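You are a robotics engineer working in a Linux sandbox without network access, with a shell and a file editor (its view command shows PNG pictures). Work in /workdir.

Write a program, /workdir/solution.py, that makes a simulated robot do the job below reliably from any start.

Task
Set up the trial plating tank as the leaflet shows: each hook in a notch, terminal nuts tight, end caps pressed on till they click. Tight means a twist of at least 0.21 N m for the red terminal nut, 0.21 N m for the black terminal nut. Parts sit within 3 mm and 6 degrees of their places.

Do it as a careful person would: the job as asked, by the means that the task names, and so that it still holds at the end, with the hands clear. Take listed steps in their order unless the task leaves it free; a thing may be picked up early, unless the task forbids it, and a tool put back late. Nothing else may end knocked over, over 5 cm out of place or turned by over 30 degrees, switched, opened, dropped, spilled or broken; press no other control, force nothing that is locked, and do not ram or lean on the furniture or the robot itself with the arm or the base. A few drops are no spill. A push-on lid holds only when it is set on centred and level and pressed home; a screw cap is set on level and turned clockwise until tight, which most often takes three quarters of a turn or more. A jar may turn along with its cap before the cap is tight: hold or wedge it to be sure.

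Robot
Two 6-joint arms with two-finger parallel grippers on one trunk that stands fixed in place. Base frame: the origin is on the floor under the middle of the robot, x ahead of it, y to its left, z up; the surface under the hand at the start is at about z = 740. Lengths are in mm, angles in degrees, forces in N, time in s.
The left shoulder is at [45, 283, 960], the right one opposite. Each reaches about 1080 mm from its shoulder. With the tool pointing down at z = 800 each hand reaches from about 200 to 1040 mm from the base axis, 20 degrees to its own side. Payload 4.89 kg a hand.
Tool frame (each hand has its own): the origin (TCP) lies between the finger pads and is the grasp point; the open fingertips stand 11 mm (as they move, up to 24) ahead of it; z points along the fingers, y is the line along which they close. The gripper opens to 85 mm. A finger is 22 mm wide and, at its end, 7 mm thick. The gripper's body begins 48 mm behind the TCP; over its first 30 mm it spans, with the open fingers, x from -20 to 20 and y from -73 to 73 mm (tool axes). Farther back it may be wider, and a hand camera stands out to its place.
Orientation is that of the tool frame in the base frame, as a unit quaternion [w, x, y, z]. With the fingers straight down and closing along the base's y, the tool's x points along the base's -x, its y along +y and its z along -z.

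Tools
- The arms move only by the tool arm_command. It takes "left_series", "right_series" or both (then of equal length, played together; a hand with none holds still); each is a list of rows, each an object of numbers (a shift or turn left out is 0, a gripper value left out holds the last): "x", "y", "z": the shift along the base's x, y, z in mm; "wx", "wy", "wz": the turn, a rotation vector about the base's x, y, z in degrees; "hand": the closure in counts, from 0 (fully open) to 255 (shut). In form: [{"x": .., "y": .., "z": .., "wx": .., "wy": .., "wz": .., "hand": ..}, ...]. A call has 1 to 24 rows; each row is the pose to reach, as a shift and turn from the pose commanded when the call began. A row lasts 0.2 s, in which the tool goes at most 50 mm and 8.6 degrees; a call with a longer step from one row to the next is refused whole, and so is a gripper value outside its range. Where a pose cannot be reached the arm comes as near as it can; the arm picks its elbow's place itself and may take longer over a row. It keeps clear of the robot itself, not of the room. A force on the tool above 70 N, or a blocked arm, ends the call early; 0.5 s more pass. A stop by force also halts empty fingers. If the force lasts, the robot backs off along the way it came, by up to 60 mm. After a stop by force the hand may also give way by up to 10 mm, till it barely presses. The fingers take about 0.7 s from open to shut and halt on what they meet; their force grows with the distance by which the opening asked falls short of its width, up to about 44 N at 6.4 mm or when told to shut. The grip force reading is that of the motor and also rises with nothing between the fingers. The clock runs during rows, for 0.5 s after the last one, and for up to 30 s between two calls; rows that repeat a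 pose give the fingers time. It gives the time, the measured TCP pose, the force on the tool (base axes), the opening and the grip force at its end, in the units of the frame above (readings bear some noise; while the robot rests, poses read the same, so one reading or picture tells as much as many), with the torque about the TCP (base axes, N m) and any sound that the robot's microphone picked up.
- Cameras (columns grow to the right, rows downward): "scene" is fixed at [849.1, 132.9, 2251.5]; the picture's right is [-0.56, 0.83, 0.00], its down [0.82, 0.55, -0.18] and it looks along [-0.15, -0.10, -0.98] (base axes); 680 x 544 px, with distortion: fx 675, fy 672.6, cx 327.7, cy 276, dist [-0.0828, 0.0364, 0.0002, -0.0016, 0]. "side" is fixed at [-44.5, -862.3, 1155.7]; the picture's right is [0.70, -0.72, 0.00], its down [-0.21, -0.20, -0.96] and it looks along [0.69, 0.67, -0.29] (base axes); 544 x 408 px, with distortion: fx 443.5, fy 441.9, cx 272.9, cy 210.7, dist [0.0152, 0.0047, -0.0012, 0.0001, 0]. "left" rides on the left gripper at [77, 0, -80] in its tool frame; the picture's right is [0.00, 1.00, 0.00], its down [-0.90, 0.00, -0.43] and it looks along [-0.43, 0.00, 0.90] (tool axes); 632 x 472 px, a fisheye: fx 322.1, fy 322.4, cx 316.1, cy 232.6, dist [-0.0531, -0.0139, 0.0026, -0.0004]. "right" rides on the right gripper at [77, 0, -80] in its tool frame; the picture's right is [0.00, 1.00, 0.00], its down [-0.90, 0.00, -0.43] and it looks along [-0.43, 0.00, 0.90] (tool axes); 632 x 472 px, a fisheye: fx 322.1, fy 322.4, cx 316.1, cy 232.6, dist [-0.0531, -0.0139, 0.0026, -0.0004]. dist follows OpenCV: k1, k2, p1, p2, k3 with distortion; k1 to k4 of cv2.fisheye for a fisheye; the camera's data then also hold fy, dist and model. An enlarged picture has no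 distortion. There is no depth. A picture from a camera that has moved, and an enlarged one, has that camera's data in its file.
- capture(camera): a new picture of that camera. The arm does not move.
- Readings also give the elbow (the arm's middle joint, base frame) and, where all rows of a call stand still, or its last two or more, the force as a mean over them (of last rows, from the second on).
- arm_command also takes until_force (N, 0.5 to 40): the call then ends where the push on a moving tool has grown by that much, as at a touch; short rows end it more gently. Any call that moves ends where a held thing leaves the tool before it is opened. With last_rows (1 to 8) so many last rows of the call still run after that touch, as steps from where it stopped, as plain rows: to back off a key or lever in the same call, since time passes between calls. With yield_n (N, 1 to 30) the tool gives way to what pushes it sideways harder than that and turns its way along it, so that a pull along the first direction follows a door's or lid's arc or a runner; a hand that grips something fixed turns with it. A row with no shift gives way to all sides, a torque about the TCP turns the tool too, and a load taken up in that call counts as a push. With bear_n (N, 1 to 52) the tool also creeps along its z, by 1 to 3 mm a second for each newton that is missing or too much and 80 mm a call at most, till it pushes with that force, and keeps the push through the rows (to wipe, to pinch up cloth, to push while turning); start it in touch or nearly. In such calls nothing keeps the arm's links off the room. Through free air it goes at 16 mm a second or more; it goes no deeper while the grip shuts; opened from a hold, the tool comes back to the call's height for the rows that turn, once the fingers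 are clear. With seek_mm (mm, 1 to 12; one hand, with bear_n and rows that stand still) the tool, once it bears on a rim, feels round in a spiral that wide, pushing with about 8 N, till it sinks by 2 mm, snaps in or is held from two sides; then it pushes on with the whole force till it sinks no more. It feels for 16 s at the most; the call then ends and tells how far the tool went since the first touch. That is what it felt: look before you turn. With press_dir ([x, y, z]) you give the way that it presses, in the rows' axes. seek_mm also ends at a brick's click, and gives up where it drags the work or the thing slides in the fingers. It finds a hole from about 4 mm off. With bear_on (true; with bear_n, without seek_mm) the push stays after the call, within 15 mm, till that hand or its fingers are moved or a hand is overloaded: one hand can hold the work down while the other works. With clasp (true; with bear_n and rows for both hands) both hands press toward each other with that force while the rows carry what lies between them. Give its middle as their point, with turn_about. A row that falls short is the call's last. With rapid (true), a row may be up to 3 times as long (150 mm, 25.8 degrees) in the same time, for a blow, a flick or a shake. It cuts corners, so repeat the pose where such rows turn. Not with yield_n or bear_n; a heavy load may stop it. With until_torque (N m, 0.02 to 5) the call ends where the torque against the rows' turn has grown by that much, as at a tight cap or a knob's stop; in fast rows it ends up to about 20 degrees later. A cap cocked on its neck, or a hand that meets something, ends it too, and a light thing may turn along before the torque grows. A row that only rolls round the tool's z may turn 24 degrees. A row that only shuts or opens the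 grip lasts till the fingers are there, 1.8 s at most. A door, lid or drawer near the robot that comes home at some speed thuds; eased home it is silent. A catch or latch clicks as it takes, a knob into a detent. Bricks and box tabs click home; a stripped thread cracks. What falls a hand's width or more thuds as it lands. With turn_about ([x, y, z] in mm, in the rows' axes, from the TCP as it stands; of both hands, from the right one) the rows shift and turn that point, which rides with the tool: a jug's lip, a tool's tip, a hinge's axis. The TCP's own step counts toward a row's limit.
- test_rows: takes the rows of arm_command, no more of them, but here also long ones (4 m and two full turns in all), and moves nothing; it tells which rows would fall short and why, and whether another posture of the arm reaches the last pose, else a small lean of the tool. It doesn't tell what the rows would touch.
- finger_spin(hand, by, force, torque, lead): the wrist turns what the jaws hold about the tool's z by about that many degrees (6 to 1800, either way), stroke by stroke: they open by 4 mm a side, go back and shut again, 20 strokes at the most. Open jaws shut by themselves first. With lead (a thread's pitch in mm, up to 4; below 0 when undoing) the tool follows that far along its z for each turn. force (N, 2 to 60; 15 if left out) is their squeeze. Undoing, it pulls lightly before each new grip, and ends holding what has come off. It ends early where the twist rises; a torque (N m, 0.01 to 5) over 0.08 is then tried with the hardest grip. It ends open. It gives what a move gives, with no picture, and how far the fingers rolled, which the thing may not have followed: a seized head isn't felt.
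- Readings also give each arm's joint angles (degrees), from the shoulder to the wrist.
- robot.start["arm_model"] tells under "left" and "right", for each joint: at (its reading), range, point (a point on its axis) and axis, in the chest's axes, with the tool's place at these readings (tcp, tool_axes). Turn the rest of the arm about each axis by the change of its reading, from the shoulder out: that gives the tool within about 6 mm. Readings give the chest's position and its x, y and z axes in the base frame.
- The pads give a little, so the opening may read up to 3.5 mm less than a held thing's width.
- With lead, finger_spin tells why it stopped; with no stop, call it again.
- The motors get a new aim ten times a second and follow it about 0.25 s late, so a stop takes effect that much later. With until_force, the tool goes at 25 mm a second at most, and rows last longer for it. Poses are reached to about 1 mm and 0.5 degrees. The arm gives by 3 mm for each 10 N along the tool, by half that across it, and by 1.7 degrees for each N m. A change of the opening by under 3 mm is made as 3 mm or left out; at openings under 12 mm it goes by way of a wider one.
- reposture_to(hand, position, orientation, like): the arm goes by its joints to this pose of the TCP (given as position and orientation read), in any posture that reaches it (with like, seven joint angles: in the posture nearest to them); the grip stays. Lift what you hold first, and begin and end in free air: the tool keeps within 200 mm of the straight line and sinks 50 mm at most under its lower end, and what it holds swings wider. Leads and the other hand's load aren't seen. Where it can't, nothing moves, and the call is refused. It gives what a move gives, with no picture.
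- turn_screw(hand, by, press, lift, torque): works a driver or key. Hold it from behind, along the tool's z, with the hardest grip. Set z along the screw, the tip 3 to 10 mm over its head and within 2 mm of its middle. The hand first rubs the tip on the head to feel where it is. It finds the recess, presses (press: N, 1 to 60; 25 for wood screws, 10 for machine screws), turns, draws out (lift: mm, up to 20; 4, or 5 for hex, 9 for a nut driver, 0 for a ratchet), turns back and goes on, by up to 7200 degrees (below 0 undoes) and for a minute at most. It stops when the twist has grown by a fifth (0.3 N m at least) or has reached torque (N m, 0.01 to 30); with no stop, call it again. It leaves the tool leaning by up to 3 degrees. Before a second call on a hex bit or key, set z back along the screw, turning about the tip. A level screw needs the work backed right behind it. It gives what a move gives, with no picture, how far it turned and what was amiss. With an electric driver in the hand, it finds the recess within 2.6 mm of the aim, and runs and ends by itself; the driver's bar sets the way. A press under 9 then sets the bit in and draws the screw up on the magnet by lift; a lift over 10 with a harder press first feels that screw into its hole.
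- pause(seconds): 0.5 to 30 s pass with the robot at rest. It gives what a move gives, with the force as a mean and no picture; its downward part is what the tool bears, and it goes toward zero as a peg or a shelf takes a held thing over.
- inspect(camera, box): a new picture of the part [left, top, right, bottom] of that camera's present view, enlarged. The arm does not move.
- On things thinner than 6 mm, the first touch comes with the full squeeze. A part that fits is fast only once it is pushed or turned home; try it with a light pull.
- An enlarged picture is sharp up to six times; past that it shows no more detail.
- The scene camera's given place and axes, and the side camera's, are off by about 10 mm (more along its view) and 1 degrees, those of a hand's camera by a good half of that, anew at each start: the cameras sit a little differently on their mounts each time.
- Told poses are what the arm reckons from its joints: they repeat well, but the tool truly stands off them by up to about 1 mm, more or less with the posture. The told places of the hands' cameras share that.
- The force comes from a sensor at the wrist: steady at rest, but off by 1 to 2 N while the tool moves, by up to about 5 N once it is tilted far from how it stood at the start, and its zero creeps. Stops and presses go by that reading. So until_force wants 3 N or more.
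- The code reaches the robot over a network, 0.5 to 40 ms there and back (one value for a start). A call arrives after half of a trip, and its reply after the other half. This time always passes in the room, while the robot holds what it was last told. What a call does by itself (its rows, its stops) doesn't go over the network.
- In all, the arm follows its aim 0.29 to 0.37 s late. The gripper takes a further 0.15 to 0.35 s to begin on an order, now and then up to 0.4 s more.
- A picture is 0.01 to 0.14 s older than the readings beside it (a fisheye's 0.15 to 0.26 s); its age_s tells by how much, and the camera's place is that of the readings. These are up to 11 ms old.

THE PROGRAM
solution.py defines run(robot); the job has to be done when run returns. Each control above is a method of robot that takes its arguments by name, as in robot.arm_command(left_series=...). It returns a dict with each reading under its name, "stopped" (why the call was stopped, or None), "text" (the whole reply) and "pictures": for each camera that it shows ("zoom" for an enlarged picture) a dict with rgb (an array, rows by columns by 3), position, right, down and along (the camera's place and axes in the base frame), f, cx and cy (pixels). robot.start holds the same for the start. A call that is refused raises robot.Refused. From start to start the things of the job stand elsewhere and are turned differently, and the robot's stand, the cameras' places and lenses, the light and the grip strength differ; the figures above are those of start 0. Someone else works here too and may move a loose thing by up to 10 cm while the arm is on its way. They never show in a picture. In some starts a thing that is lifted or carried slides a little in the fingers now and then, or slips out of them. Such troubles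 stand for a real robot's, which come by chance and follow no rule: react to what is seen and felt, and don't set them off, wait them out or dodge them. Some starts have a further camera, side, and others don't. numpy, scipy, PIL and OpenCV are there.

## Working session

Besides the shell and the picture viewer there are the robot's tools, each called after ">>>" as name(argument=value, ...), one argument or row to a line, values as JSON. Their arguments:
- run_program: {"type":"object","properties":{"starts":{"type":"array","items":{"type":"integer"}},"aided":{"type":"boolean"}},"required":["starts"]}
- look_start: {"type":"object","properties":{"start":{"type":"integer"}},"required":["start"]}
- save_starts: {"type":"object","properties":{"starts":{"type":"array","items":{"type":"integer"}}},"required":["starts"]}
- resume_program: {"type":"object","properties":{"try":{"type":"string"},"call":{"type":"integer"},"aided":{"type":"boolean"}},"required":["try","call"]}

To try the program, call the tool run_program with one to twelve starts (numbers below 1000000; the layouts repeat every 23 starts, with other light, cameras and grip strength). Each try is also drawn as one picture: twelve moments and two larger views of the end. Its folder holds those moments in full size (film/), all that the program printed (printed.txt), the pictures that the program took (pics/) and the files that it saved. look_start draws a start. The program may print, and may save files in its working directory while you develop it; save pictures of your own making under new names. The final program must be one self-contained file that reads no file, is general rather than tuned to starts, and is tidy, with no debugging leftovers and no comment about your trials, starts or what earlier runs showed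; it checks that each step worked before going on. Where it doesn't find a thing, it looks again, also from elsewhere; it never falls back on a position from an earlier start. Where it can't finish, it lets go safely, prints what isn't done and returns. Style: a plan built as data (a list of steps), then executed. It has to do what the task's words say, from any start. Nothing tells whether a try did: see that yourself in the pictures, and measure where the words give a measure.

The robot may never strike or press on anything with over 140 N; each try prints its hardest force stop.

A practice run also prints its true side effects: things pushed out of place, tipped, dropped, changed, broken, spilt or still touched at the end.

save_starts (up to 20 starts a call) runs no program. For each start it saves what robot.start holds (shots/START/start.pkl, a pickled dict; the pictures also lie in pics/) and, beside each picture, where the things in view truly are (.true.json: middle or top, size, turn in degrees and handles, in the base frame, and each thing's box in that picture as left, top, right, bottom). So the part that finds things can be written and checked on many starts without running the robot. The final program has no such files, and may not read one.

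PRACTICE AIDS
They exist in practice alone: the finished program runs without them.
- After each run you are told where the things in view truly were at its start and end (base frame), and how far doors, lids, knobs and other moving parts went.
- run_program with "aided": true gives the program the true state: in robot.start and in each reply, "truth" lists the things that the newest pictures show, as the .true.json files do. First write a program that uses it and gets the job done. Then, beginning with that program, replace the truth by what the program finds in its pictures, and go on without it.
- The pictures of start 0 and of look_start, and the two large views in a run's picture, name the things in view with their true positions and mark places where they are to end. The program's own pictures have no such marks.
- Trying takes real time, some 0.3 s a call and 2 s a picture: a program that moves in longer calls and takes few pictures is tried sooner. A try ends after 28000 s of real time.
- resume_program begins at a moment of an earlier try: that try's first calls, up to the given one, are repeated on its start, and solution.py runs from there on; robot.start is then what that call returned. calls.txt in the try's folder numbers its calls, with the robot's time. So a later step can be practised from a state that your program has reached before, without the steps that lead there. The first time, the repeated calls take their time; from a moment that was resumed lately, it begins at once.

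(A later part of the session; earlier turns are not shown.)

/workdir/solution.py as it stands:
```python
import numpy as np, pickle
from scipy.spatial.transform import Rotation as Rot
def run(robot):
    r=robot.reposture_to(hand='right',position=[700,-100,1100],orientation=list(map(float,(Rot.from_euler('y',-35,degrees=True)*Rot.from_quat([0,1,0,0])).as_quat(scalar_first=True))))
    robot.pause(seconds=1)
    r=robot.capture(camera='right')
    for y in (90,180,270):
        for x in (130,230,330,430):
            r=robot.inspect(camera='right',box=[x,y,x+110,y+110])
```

>>> run_program(
  starts=[0],
  aided=true,
)

```text
start 0: the program ran to its end; ended at 4 s after 15 calls; force stops 0; side effects: none; picture: runs/004_start0/film.png
truly, at the start (base frame, mm): trial tank middle [613.0, -80.0, 811.0], turned 164.0 degrees; anode bar middle [657.0, 115.0, 761.0], turned 4.0 degrees; nickel anode middle [704.0, -585.0, 745.0], turned 16.0 degrees; nickel anode middle [797.0, -400.0, 750.0], turned -27.0 degrees; cathode bar middle [651.0, 382.0, 747.0], turned 175.0 degrees; brass test panel middle [486.0, -242.0, 744.0], turned 143.0 degrees; brass test panel middle [742.0, -289.0, 752.0], turned -88.0 degrees; brass test panel middle [477.0, -428.0, 744.0], turned 84.0 degrees; anode bar middle [654.0, 157.0, 761.0], turned 4.0 degrees; nickel anode middle [615.0, -500.0, 745.0], turned 51.0 degrees; nickel anode middle [736.0, -419.0, 753.0], turned -169.0 degrees; immersion heater middle [714.0, 291.0, 820.0], turned -86.0 degrees; stem thermometer middle [725.0, 228.0, 757.0], turned 51.0 degrees; air pipe middle [656.0, 287.0, 817.0], turned -86.0 degrees; red terminal nut middle [605.0, -284.0, 751.0], turned 76.0 degrees; end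 cap middle [414.0, -170.0, 749.0], turned 114.0 degrees
truly, at the end (base frame, mm): trial tank middle [613.0, -80.0, 811.0], turned 164.0 degrees; anode bar middle [657.0, 115.0, 761.0], turned 4.0 degrees; nickel anode middle [704.0, -585.0, 745.0], turned 16.0 degrees; nickel anode middle [797.0, -400.0, 750.0], turned -27.0 degrees; cathode bar middle [651.0, 382.0, 747.0], turned 175.0 degrees; brass test panel middle [486.0, -242.0, 744.0], turned 143.0 degrees; brass test panel middle [742.0, -289.0, 752.0], turned -88.0 degrees; brass test panel middle [477.0, -428.0, 744.0], turned 84.0 degrees; anode bar middle [654.0, 157.0, 761.0], turned 4.0 degrees; nickel anode middle [615.0, -500.0, 745.0], turned 51.0 degrees; nickel anode middle [736.0, -419.0, 753.0], turned -169.0 degrees; immersion heater middle [714.0, 291.0, 820.0], turned -86.0 degrees; stem thermometer middle [725.0, 228.0, 757.0], turned 51.0 degrees; air pipe middle [656.0, 287.0, 817.0], turned -86.0 degrees; red terminal nut middle [605.0, -284.0, 751.0], turned 76.0 degrees; end cap middle [414.0, -170.0, 749.0], turned 114.0 degrees
```

```bash
cd /workdir; python3 - <<'E'
import cv2,json,glob,numpy as np
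fs=sorted(glob.glob('runs/004_start0/pics/*zoom.png'))
F=1200;W,H=2000,1500
out=np.zeros((H,W,3),np.uint8)
for f in fs:
    j=json.load(open(f[:-3]+'json'));im=cv2.imread(f)
    s=F/j['f']
    M=np.array([[s,0,1000-s*j['cx']],[0,s,700-s*j['cy']]])
    w=cv2.warpAffine(im,M,(W,H),flags=cv2.INTER_AREA);m=cv2.warpAffine(np.ones(im.shape[:2],np.uint8),M,(W,H),flags=0)
    m=cv2.erode(m,np.ones((3,3)))
    out[m>0]=w[m>0]
cv2.imwrite('w/a.png',out[::-1,::-1])
E
```

```text
(no output)
```

View /workdir/w/a.png

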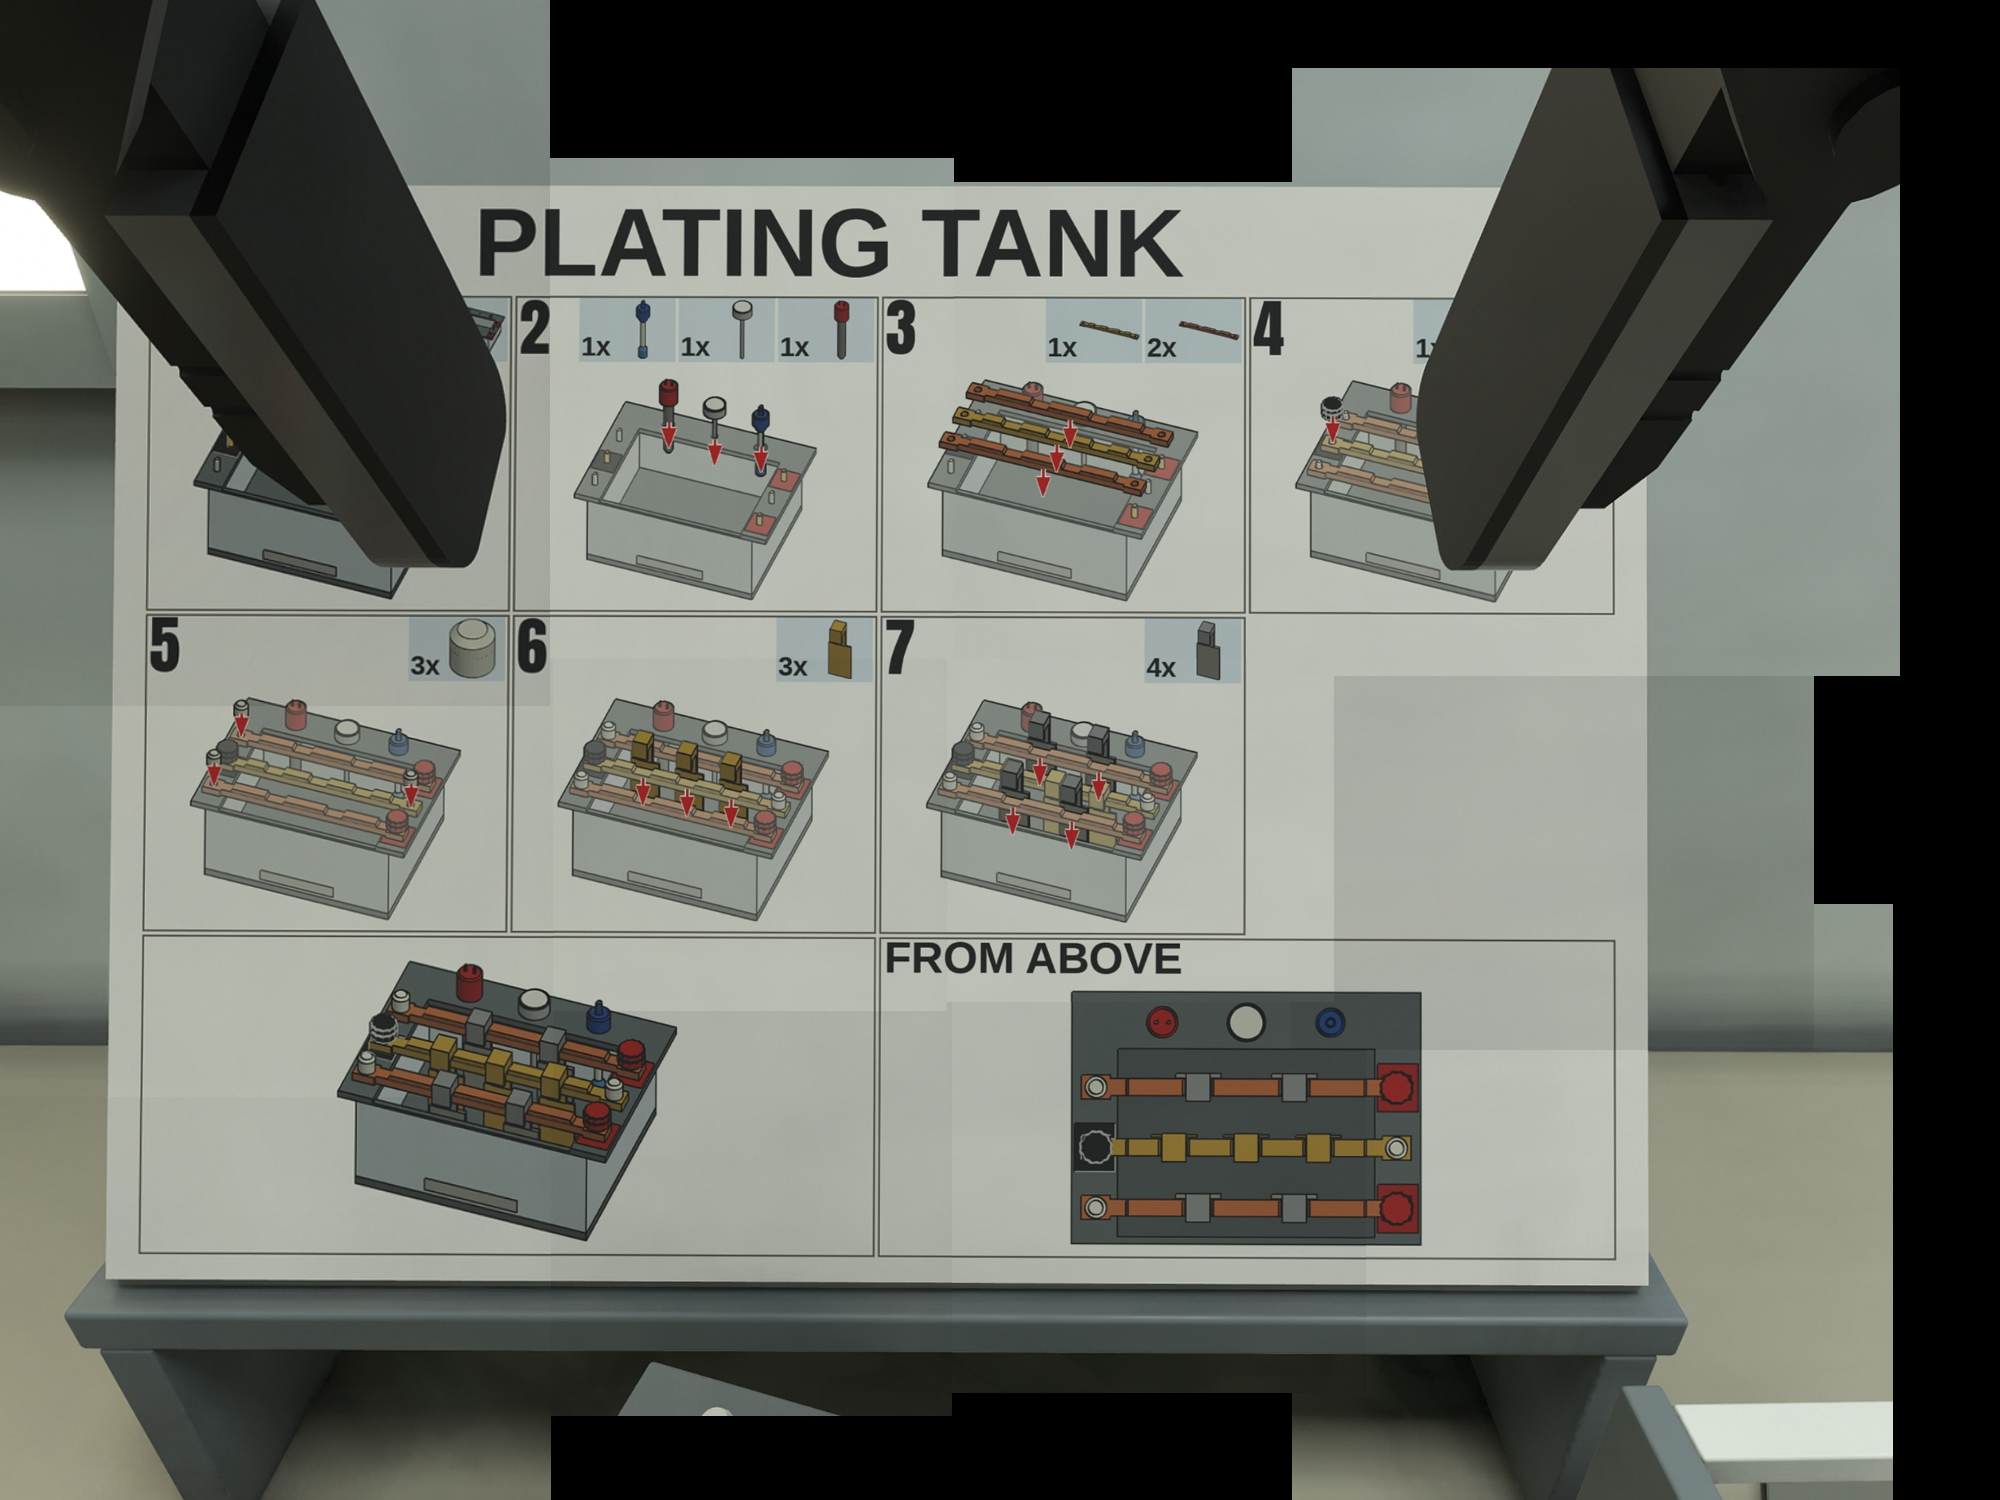

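```bash
cd /workdir; cat > w/dev.py <<'E'
import numpy as np, pickle, time, cv2
from scipy.spatial.transform import Rotation as Rot
def rot(axis,deg): 
    a=np.array(axis,float); return Rot.from_rotvec(a/np.linalg.norm(a)*np.radians(deg)).as_matrix()
DOWN=np.diag([-1.,1,-1])
CAMP=np.array([77,0,-80.]); CAMA=np.array([-0.429,0,0.9034])
def quat(R): return [float(v) for v in Rot.from_matrix(R).as_quat(scalar_first=True)]
class Bot:
    def __init__(s,robot): s.r=robot; s.last=robot.start
    def call(s,name,**k):
        r=getattr(s.r,name)(**k)
        if 'left_position' in r: s.last=r
        return r
    def pose(s,h): return np.array(s.last[h+'_position'],float),Rot.from_quat(s.last[h+'_orientation'],scalar_first=True).as_matrix()
    def go(s,h,p,R,hand=None,step=40,**k):
        p0,R0=s.pose(h); d=np.array(p)-p0; w=np.degrees(Rot.from_matrix(R@R0.T).as_rotvec())
        n=int(max(1,np.ceil(np.linalg.norm(d)/step),np.ceil(np.linalg.norm(w)/8)))
        done=0
        while done<n:
            m=min(24,n-done); rows=[]
            for i in range(1,m+1):
                row=dict(zip(('x','y','z','wx','wy','wz'),map(float,np.r_[d,w]*i/n)))
                if hand is not None: row['hand']=hand
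                rows.append(row)
            r=s.call('arm_command',**{h+'_series':rows},**k); done+=m
            if r['stopped']: print('STOP',r['stopped']); break
        return r
    def look(s,h,target,dist,yaw=0,tilt=0):
        """camera looks at target; tilt = angle of view from straight down, toward heading yaw"""
        R=rot([0,0,1],yaw)@rot([0,1,0],-(tilt-25.4))@DOWN
        p=np.array(target)-R@CAMA*dist-R@CAMP
        s.go(h,p,R); s.call('pause',seconds=0.5)
    def zoom(s,h,half=53,c=(316,233)):
        return s.r.inspect(camera=h,box=[int(c[0]-half),int(c[1]-half),int(c[0]+half),int(c[1]+half)])
E
cat > w/e1.py <<'E'
def run(robot):
    b=Bot(robot); t=time.time()
    def shots(h,T,views,half,dist=230):
        for yaw,tilt in views:
            p,R=b.pose(h); b.go(h,p+[0,0,60],R)
            b.look(h,T,dist,yaw,tilt); b.zoom(h,half); print(T,yaw,tilt,b.last['time_s'],time.time()-t)
    shots('right',[467,-106,755],[(0,0),(0,40),(60,40)],75)
    shots('right',[522,-407,752],[(0,0),(0,45),(-70,45)],80)
    shots('right',[507,-483,752],[(0,0),(0,45),(70,45)],80)
    shots('right',[442,-287,751],[(0,0),(0,45)],40)
    shots('right',[397,-133,749],[(0,0),(0,40)],40)
    shots('right',[621,-178,860],[(0,0),(0,35),(60,35)],160,300)
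    shots('right',[750,-430,800],[(0,0),(0,35),(-60,35)],130,300)
    b.go('right',[450,-400,1100],DOWN)
    shots('left',[655,64,761],[(0,0),(-70,40)],150,290)
    shots('left',[600,230,850],[(0,0),(0,45),(-70,40)],110,260)
    shots('left',[716,343,762],[(0,0),(0,40),(60,40)],80,240)
E
cat w/dev.py w/e1.py > solution.py
```

```text
(no output)
```

>>> run_program(
  starts=[1],
)

```text
start 1: the program ran to its end; ended at 116 s after 109 calls; force stops 0; side effects: none; picture: runs/005_start1/film.png
truly, at the start (base frame, mm): trial tank middle [621.0, -178.0, 811.0], turned -93.0 degrees; anode bar middle [661.0, 22.0, 761.0], turned 8.0 degrees; nickel anode middle [768.0, -178.0, 745.0], turned -11.0 degrees; nickel anode middle [507.0, -483.0, 745.0], turned 153.0 degrees; cathode bar middle [649.0, 105.0, 761.0], turned 8.0 degrees; brass test panel middle [467.0, -106.0, 761.0], turned -99.0 degrees; brass test panel middle [745.0, -472.0, 750.0], turned -129.0 degrees; brass test panel middle [522.0, -407.0, 752.0], turned 78.0 degrees; anode bar middle [655.0, 64.0, 761.0], turned 8.0 degrees; nickel anode middle [764.0, -362.0, 779.0], turned -93.0 degrees; nickel anode middle [699.0, -401.0, 750.0], turned -100.0 degrees; immersion heater middle [624.0, 236.0, 820.0], turned -80.0 degrees; stem thermometer middle [716.0, 343.0, 762.0], turned -50.0 degrees; air pipe middle [567.0, 226.0, 817.0], turned -80.0 degrees; red terminal nut middle [442.0, -287.0, 751.0], turned 117.0 degrees; end cap middle [397.0, -133.0, 749.0], turned -99.0 degrees
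truly, at the end (base frame, mm): trial tank middle [621.0, -178.0, 811.0], turned -93.0 degrees; anode bar middle [661.0, 22.0, 761.0], turned 8.0 degrees; nickel anode middle [768.0, -178.0, 745.0], turned -11.0 degrees; nickel anode middle [507.0, -483.0, 745.0], turned 153.0 degrees; cathode bar middle [649.0, 105.0, 761.0], turned 8.0 degrees; brass test panel middle [467.0, -106.0, 761.0], turned -99.0 degrees; brass test panel middle [745.0, -472.0, 750.0], turned -129.0 degrees; brass test panel middle [522.0, -407.0, 752.0], turned 78.0 degrees; anode bar middle [655.0, 64.0, 761.0], turned 8.0 degrees; nickel anode middle [764.0, -362.0, 779.0], turned -93.0 degrees; nickel anode middle [699.0, -401.0, 750.0], turned -100.0 degrees; immersion heater middle [624.0, 236.0, 820.0], turned -80.0 degrees; stem thermometer middle [716.0, 343.0, 762.0], turned -50.0 degrees; air pipe middle [567.0, 226.0, 817.0], turned -80.0 degrees; red terminal nut middle [442.0, -287.0, 751.0], turned 117.0 degrees; end cap middle [397.0, -133.0, 749.0], turned -99.0 degrees
[467, -106, 755] 0 0 4.4 1.6122610569000244
[467, -106, 755] 0 40 8.0 3.122633218765259
[467, -106, 755] 60 40 12.2 4.861363649368286
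[522, -407, 752] 0 0 16.6 6.455834865570068
[522, -407, 752] 0 45 20.4 7.801285028457642
[522, -407, 752] -70 45 24.7 9.623636484146118
[507, -483, 752] 0 0 29.5 11.461414813995361
[507, -483, 752] 0 45 33.3 12.992966413497925
[507, -483, 752] 70 45 37.7 14.892380237579346
[442, -287, 751] 0 0 42.5 16.780906915664673
[442, -287, 751] 0 45 46.2 18.249233961105347
[397, -133, 749] 0 0 50.0 20.03442645072937
[397, -133, 749] 0 40 53.6 21.566445112228394
[621, -178, 860] 0 0 58.2 23.583186864852905
[621, -178, 860] 0 35 61.7 25.23638939857483
[621, -178, 860] 60 35 65.9 27.062905311584473
[750, -430, 800] 0 0 70.3 28.77878499031067
[750, -430, 800] 0 35 74.0 30.482791423797607
[750, -430, 800] -60 35 78.2 32.36768579483032
[655, 64, 761] 0 0 85.5 34.93695521354675
[655, 64, 761] -70 40 91.0 37.11703062057495
[600, 230, 850] 0 0 95.7 39.163753509521484
[600, 230, 850] 0 45 99.5 40.70119309425354
[600, 230, 850] -70 40 103.8 42.52157139778137
[716, 343, 762] 0 0 108.4 44.425703287124634
[716, 343, 762] 0 40 112.0 45.80577898025513
[716, 343, 762] 60 40 116.2 47.4983229637146
```

```bash
cd /workdir; cat > w/sheet.py <<'E'
import sys,cv2,glob,numpy as np
def sheet(files,out,cols=3,size=632):
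    ims=[]
    for f in files:
        im=cv2.imread(f) if isinstance(f,str) else f
        s=size/max(im.shape[:2]); im=cv2.resize(im,None,fx=s,fy=s,interpolation=cv2.INTER_AREA if s<1 else cv2.INTER_LINEAR)
        c=np.zeros((size,size,3),np.uint8); c[:im.shape[0],:im.shape[1]]=im[:size,:size]
        if isinstance(f,str): cv2.putText(c,f.split('/')[-1][:-4],(4,16),0,0.55,(0,0,255),2)
        ims.append(c)
    while len(ims)%cols: ims.append(np.zeros_like(ims[0]))
    cv2.imwrite(out,np.vstack([np.hstack(ims[i:i+cols]) for i in range(0,len(ims),cols)]))
if __name__=='__main__':
    sheet(sys.argv[4:],sys.argv[1],int(sys.argv[2]),int(sys.argv[3]))
E
d=$(ls -d runs/*|tail -1); cat $d/printed.txt; f=($d/pics/*zoom.png); python3 w/sheet.py w/a.png 3 632 ${f[@]:0:9};python3 w/sheet.py w/b.png 3 632 ${f[@]:9:9};python3 w/sheet.py w/c.png 3 632 ${f[@]:18:9}
```

```text
[467, -106, 755] 0 0 4.4 1.6122610569000244
[467, -106, 755] 0 40 8.0 3.122633218765259
[467, -106, 755] 60 40 12.2 4.861363649368286
[522, -407, 752] 0 0 16.6 6.455834865570068
[522, -407, 752] 0 45 20.4 7.801285028457642
[522, -407, 752] -70 45 24.7 9.623636484146118
[507, -483, 752] 0 0 29.5 11.461414813995361
[507, -483, 752] 0 45 33.3 12.992966413497925
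[507, -483, 752] 70 45 37.7 14.892380237579346
[442, -287, 751] 0 0 42.5 16.780906915664673
[442, -287, 751] 0 45 46.2 18.249233961105347
[397, -133, 749] 0 0 50.0 20.03442645072937
[397, -133, 749] 0 40 53.6 21.566445112228394
[621, -178, 860] 0 0 58.2 23.583186864852905
[621, -178, 860] 0 35 61.7 25.23638939857483
[621, -178, 860] 60 35 65.9 27.062905311584473
[750, -430, 800] 0 0 70.3 28.77878499031067
[750, -430, 800] 0 35 74.0 30.482791423797607
[750, -430, 800] -60 35 78.2 32.36768579483032
[655, 64, 761] 0 0 85.5 34.93695521354675
[655, 64, 761] -70 40 91.0 37.11703062057495
[600, 230, 850] 0 0 95.7 39.163753509521484
[600, 230, 850] 0 45 99.5 40.70119309425354
[600, 230, 850] -70 40 103.8 42.52157139778137
[716, 343, 762] 0 0 108.4 44.425703287124634
[716, 343, 762] 0 40 112.0 45.80577898025513
[716, 343, 762] 60 40 116.2 47.4983229637146
```

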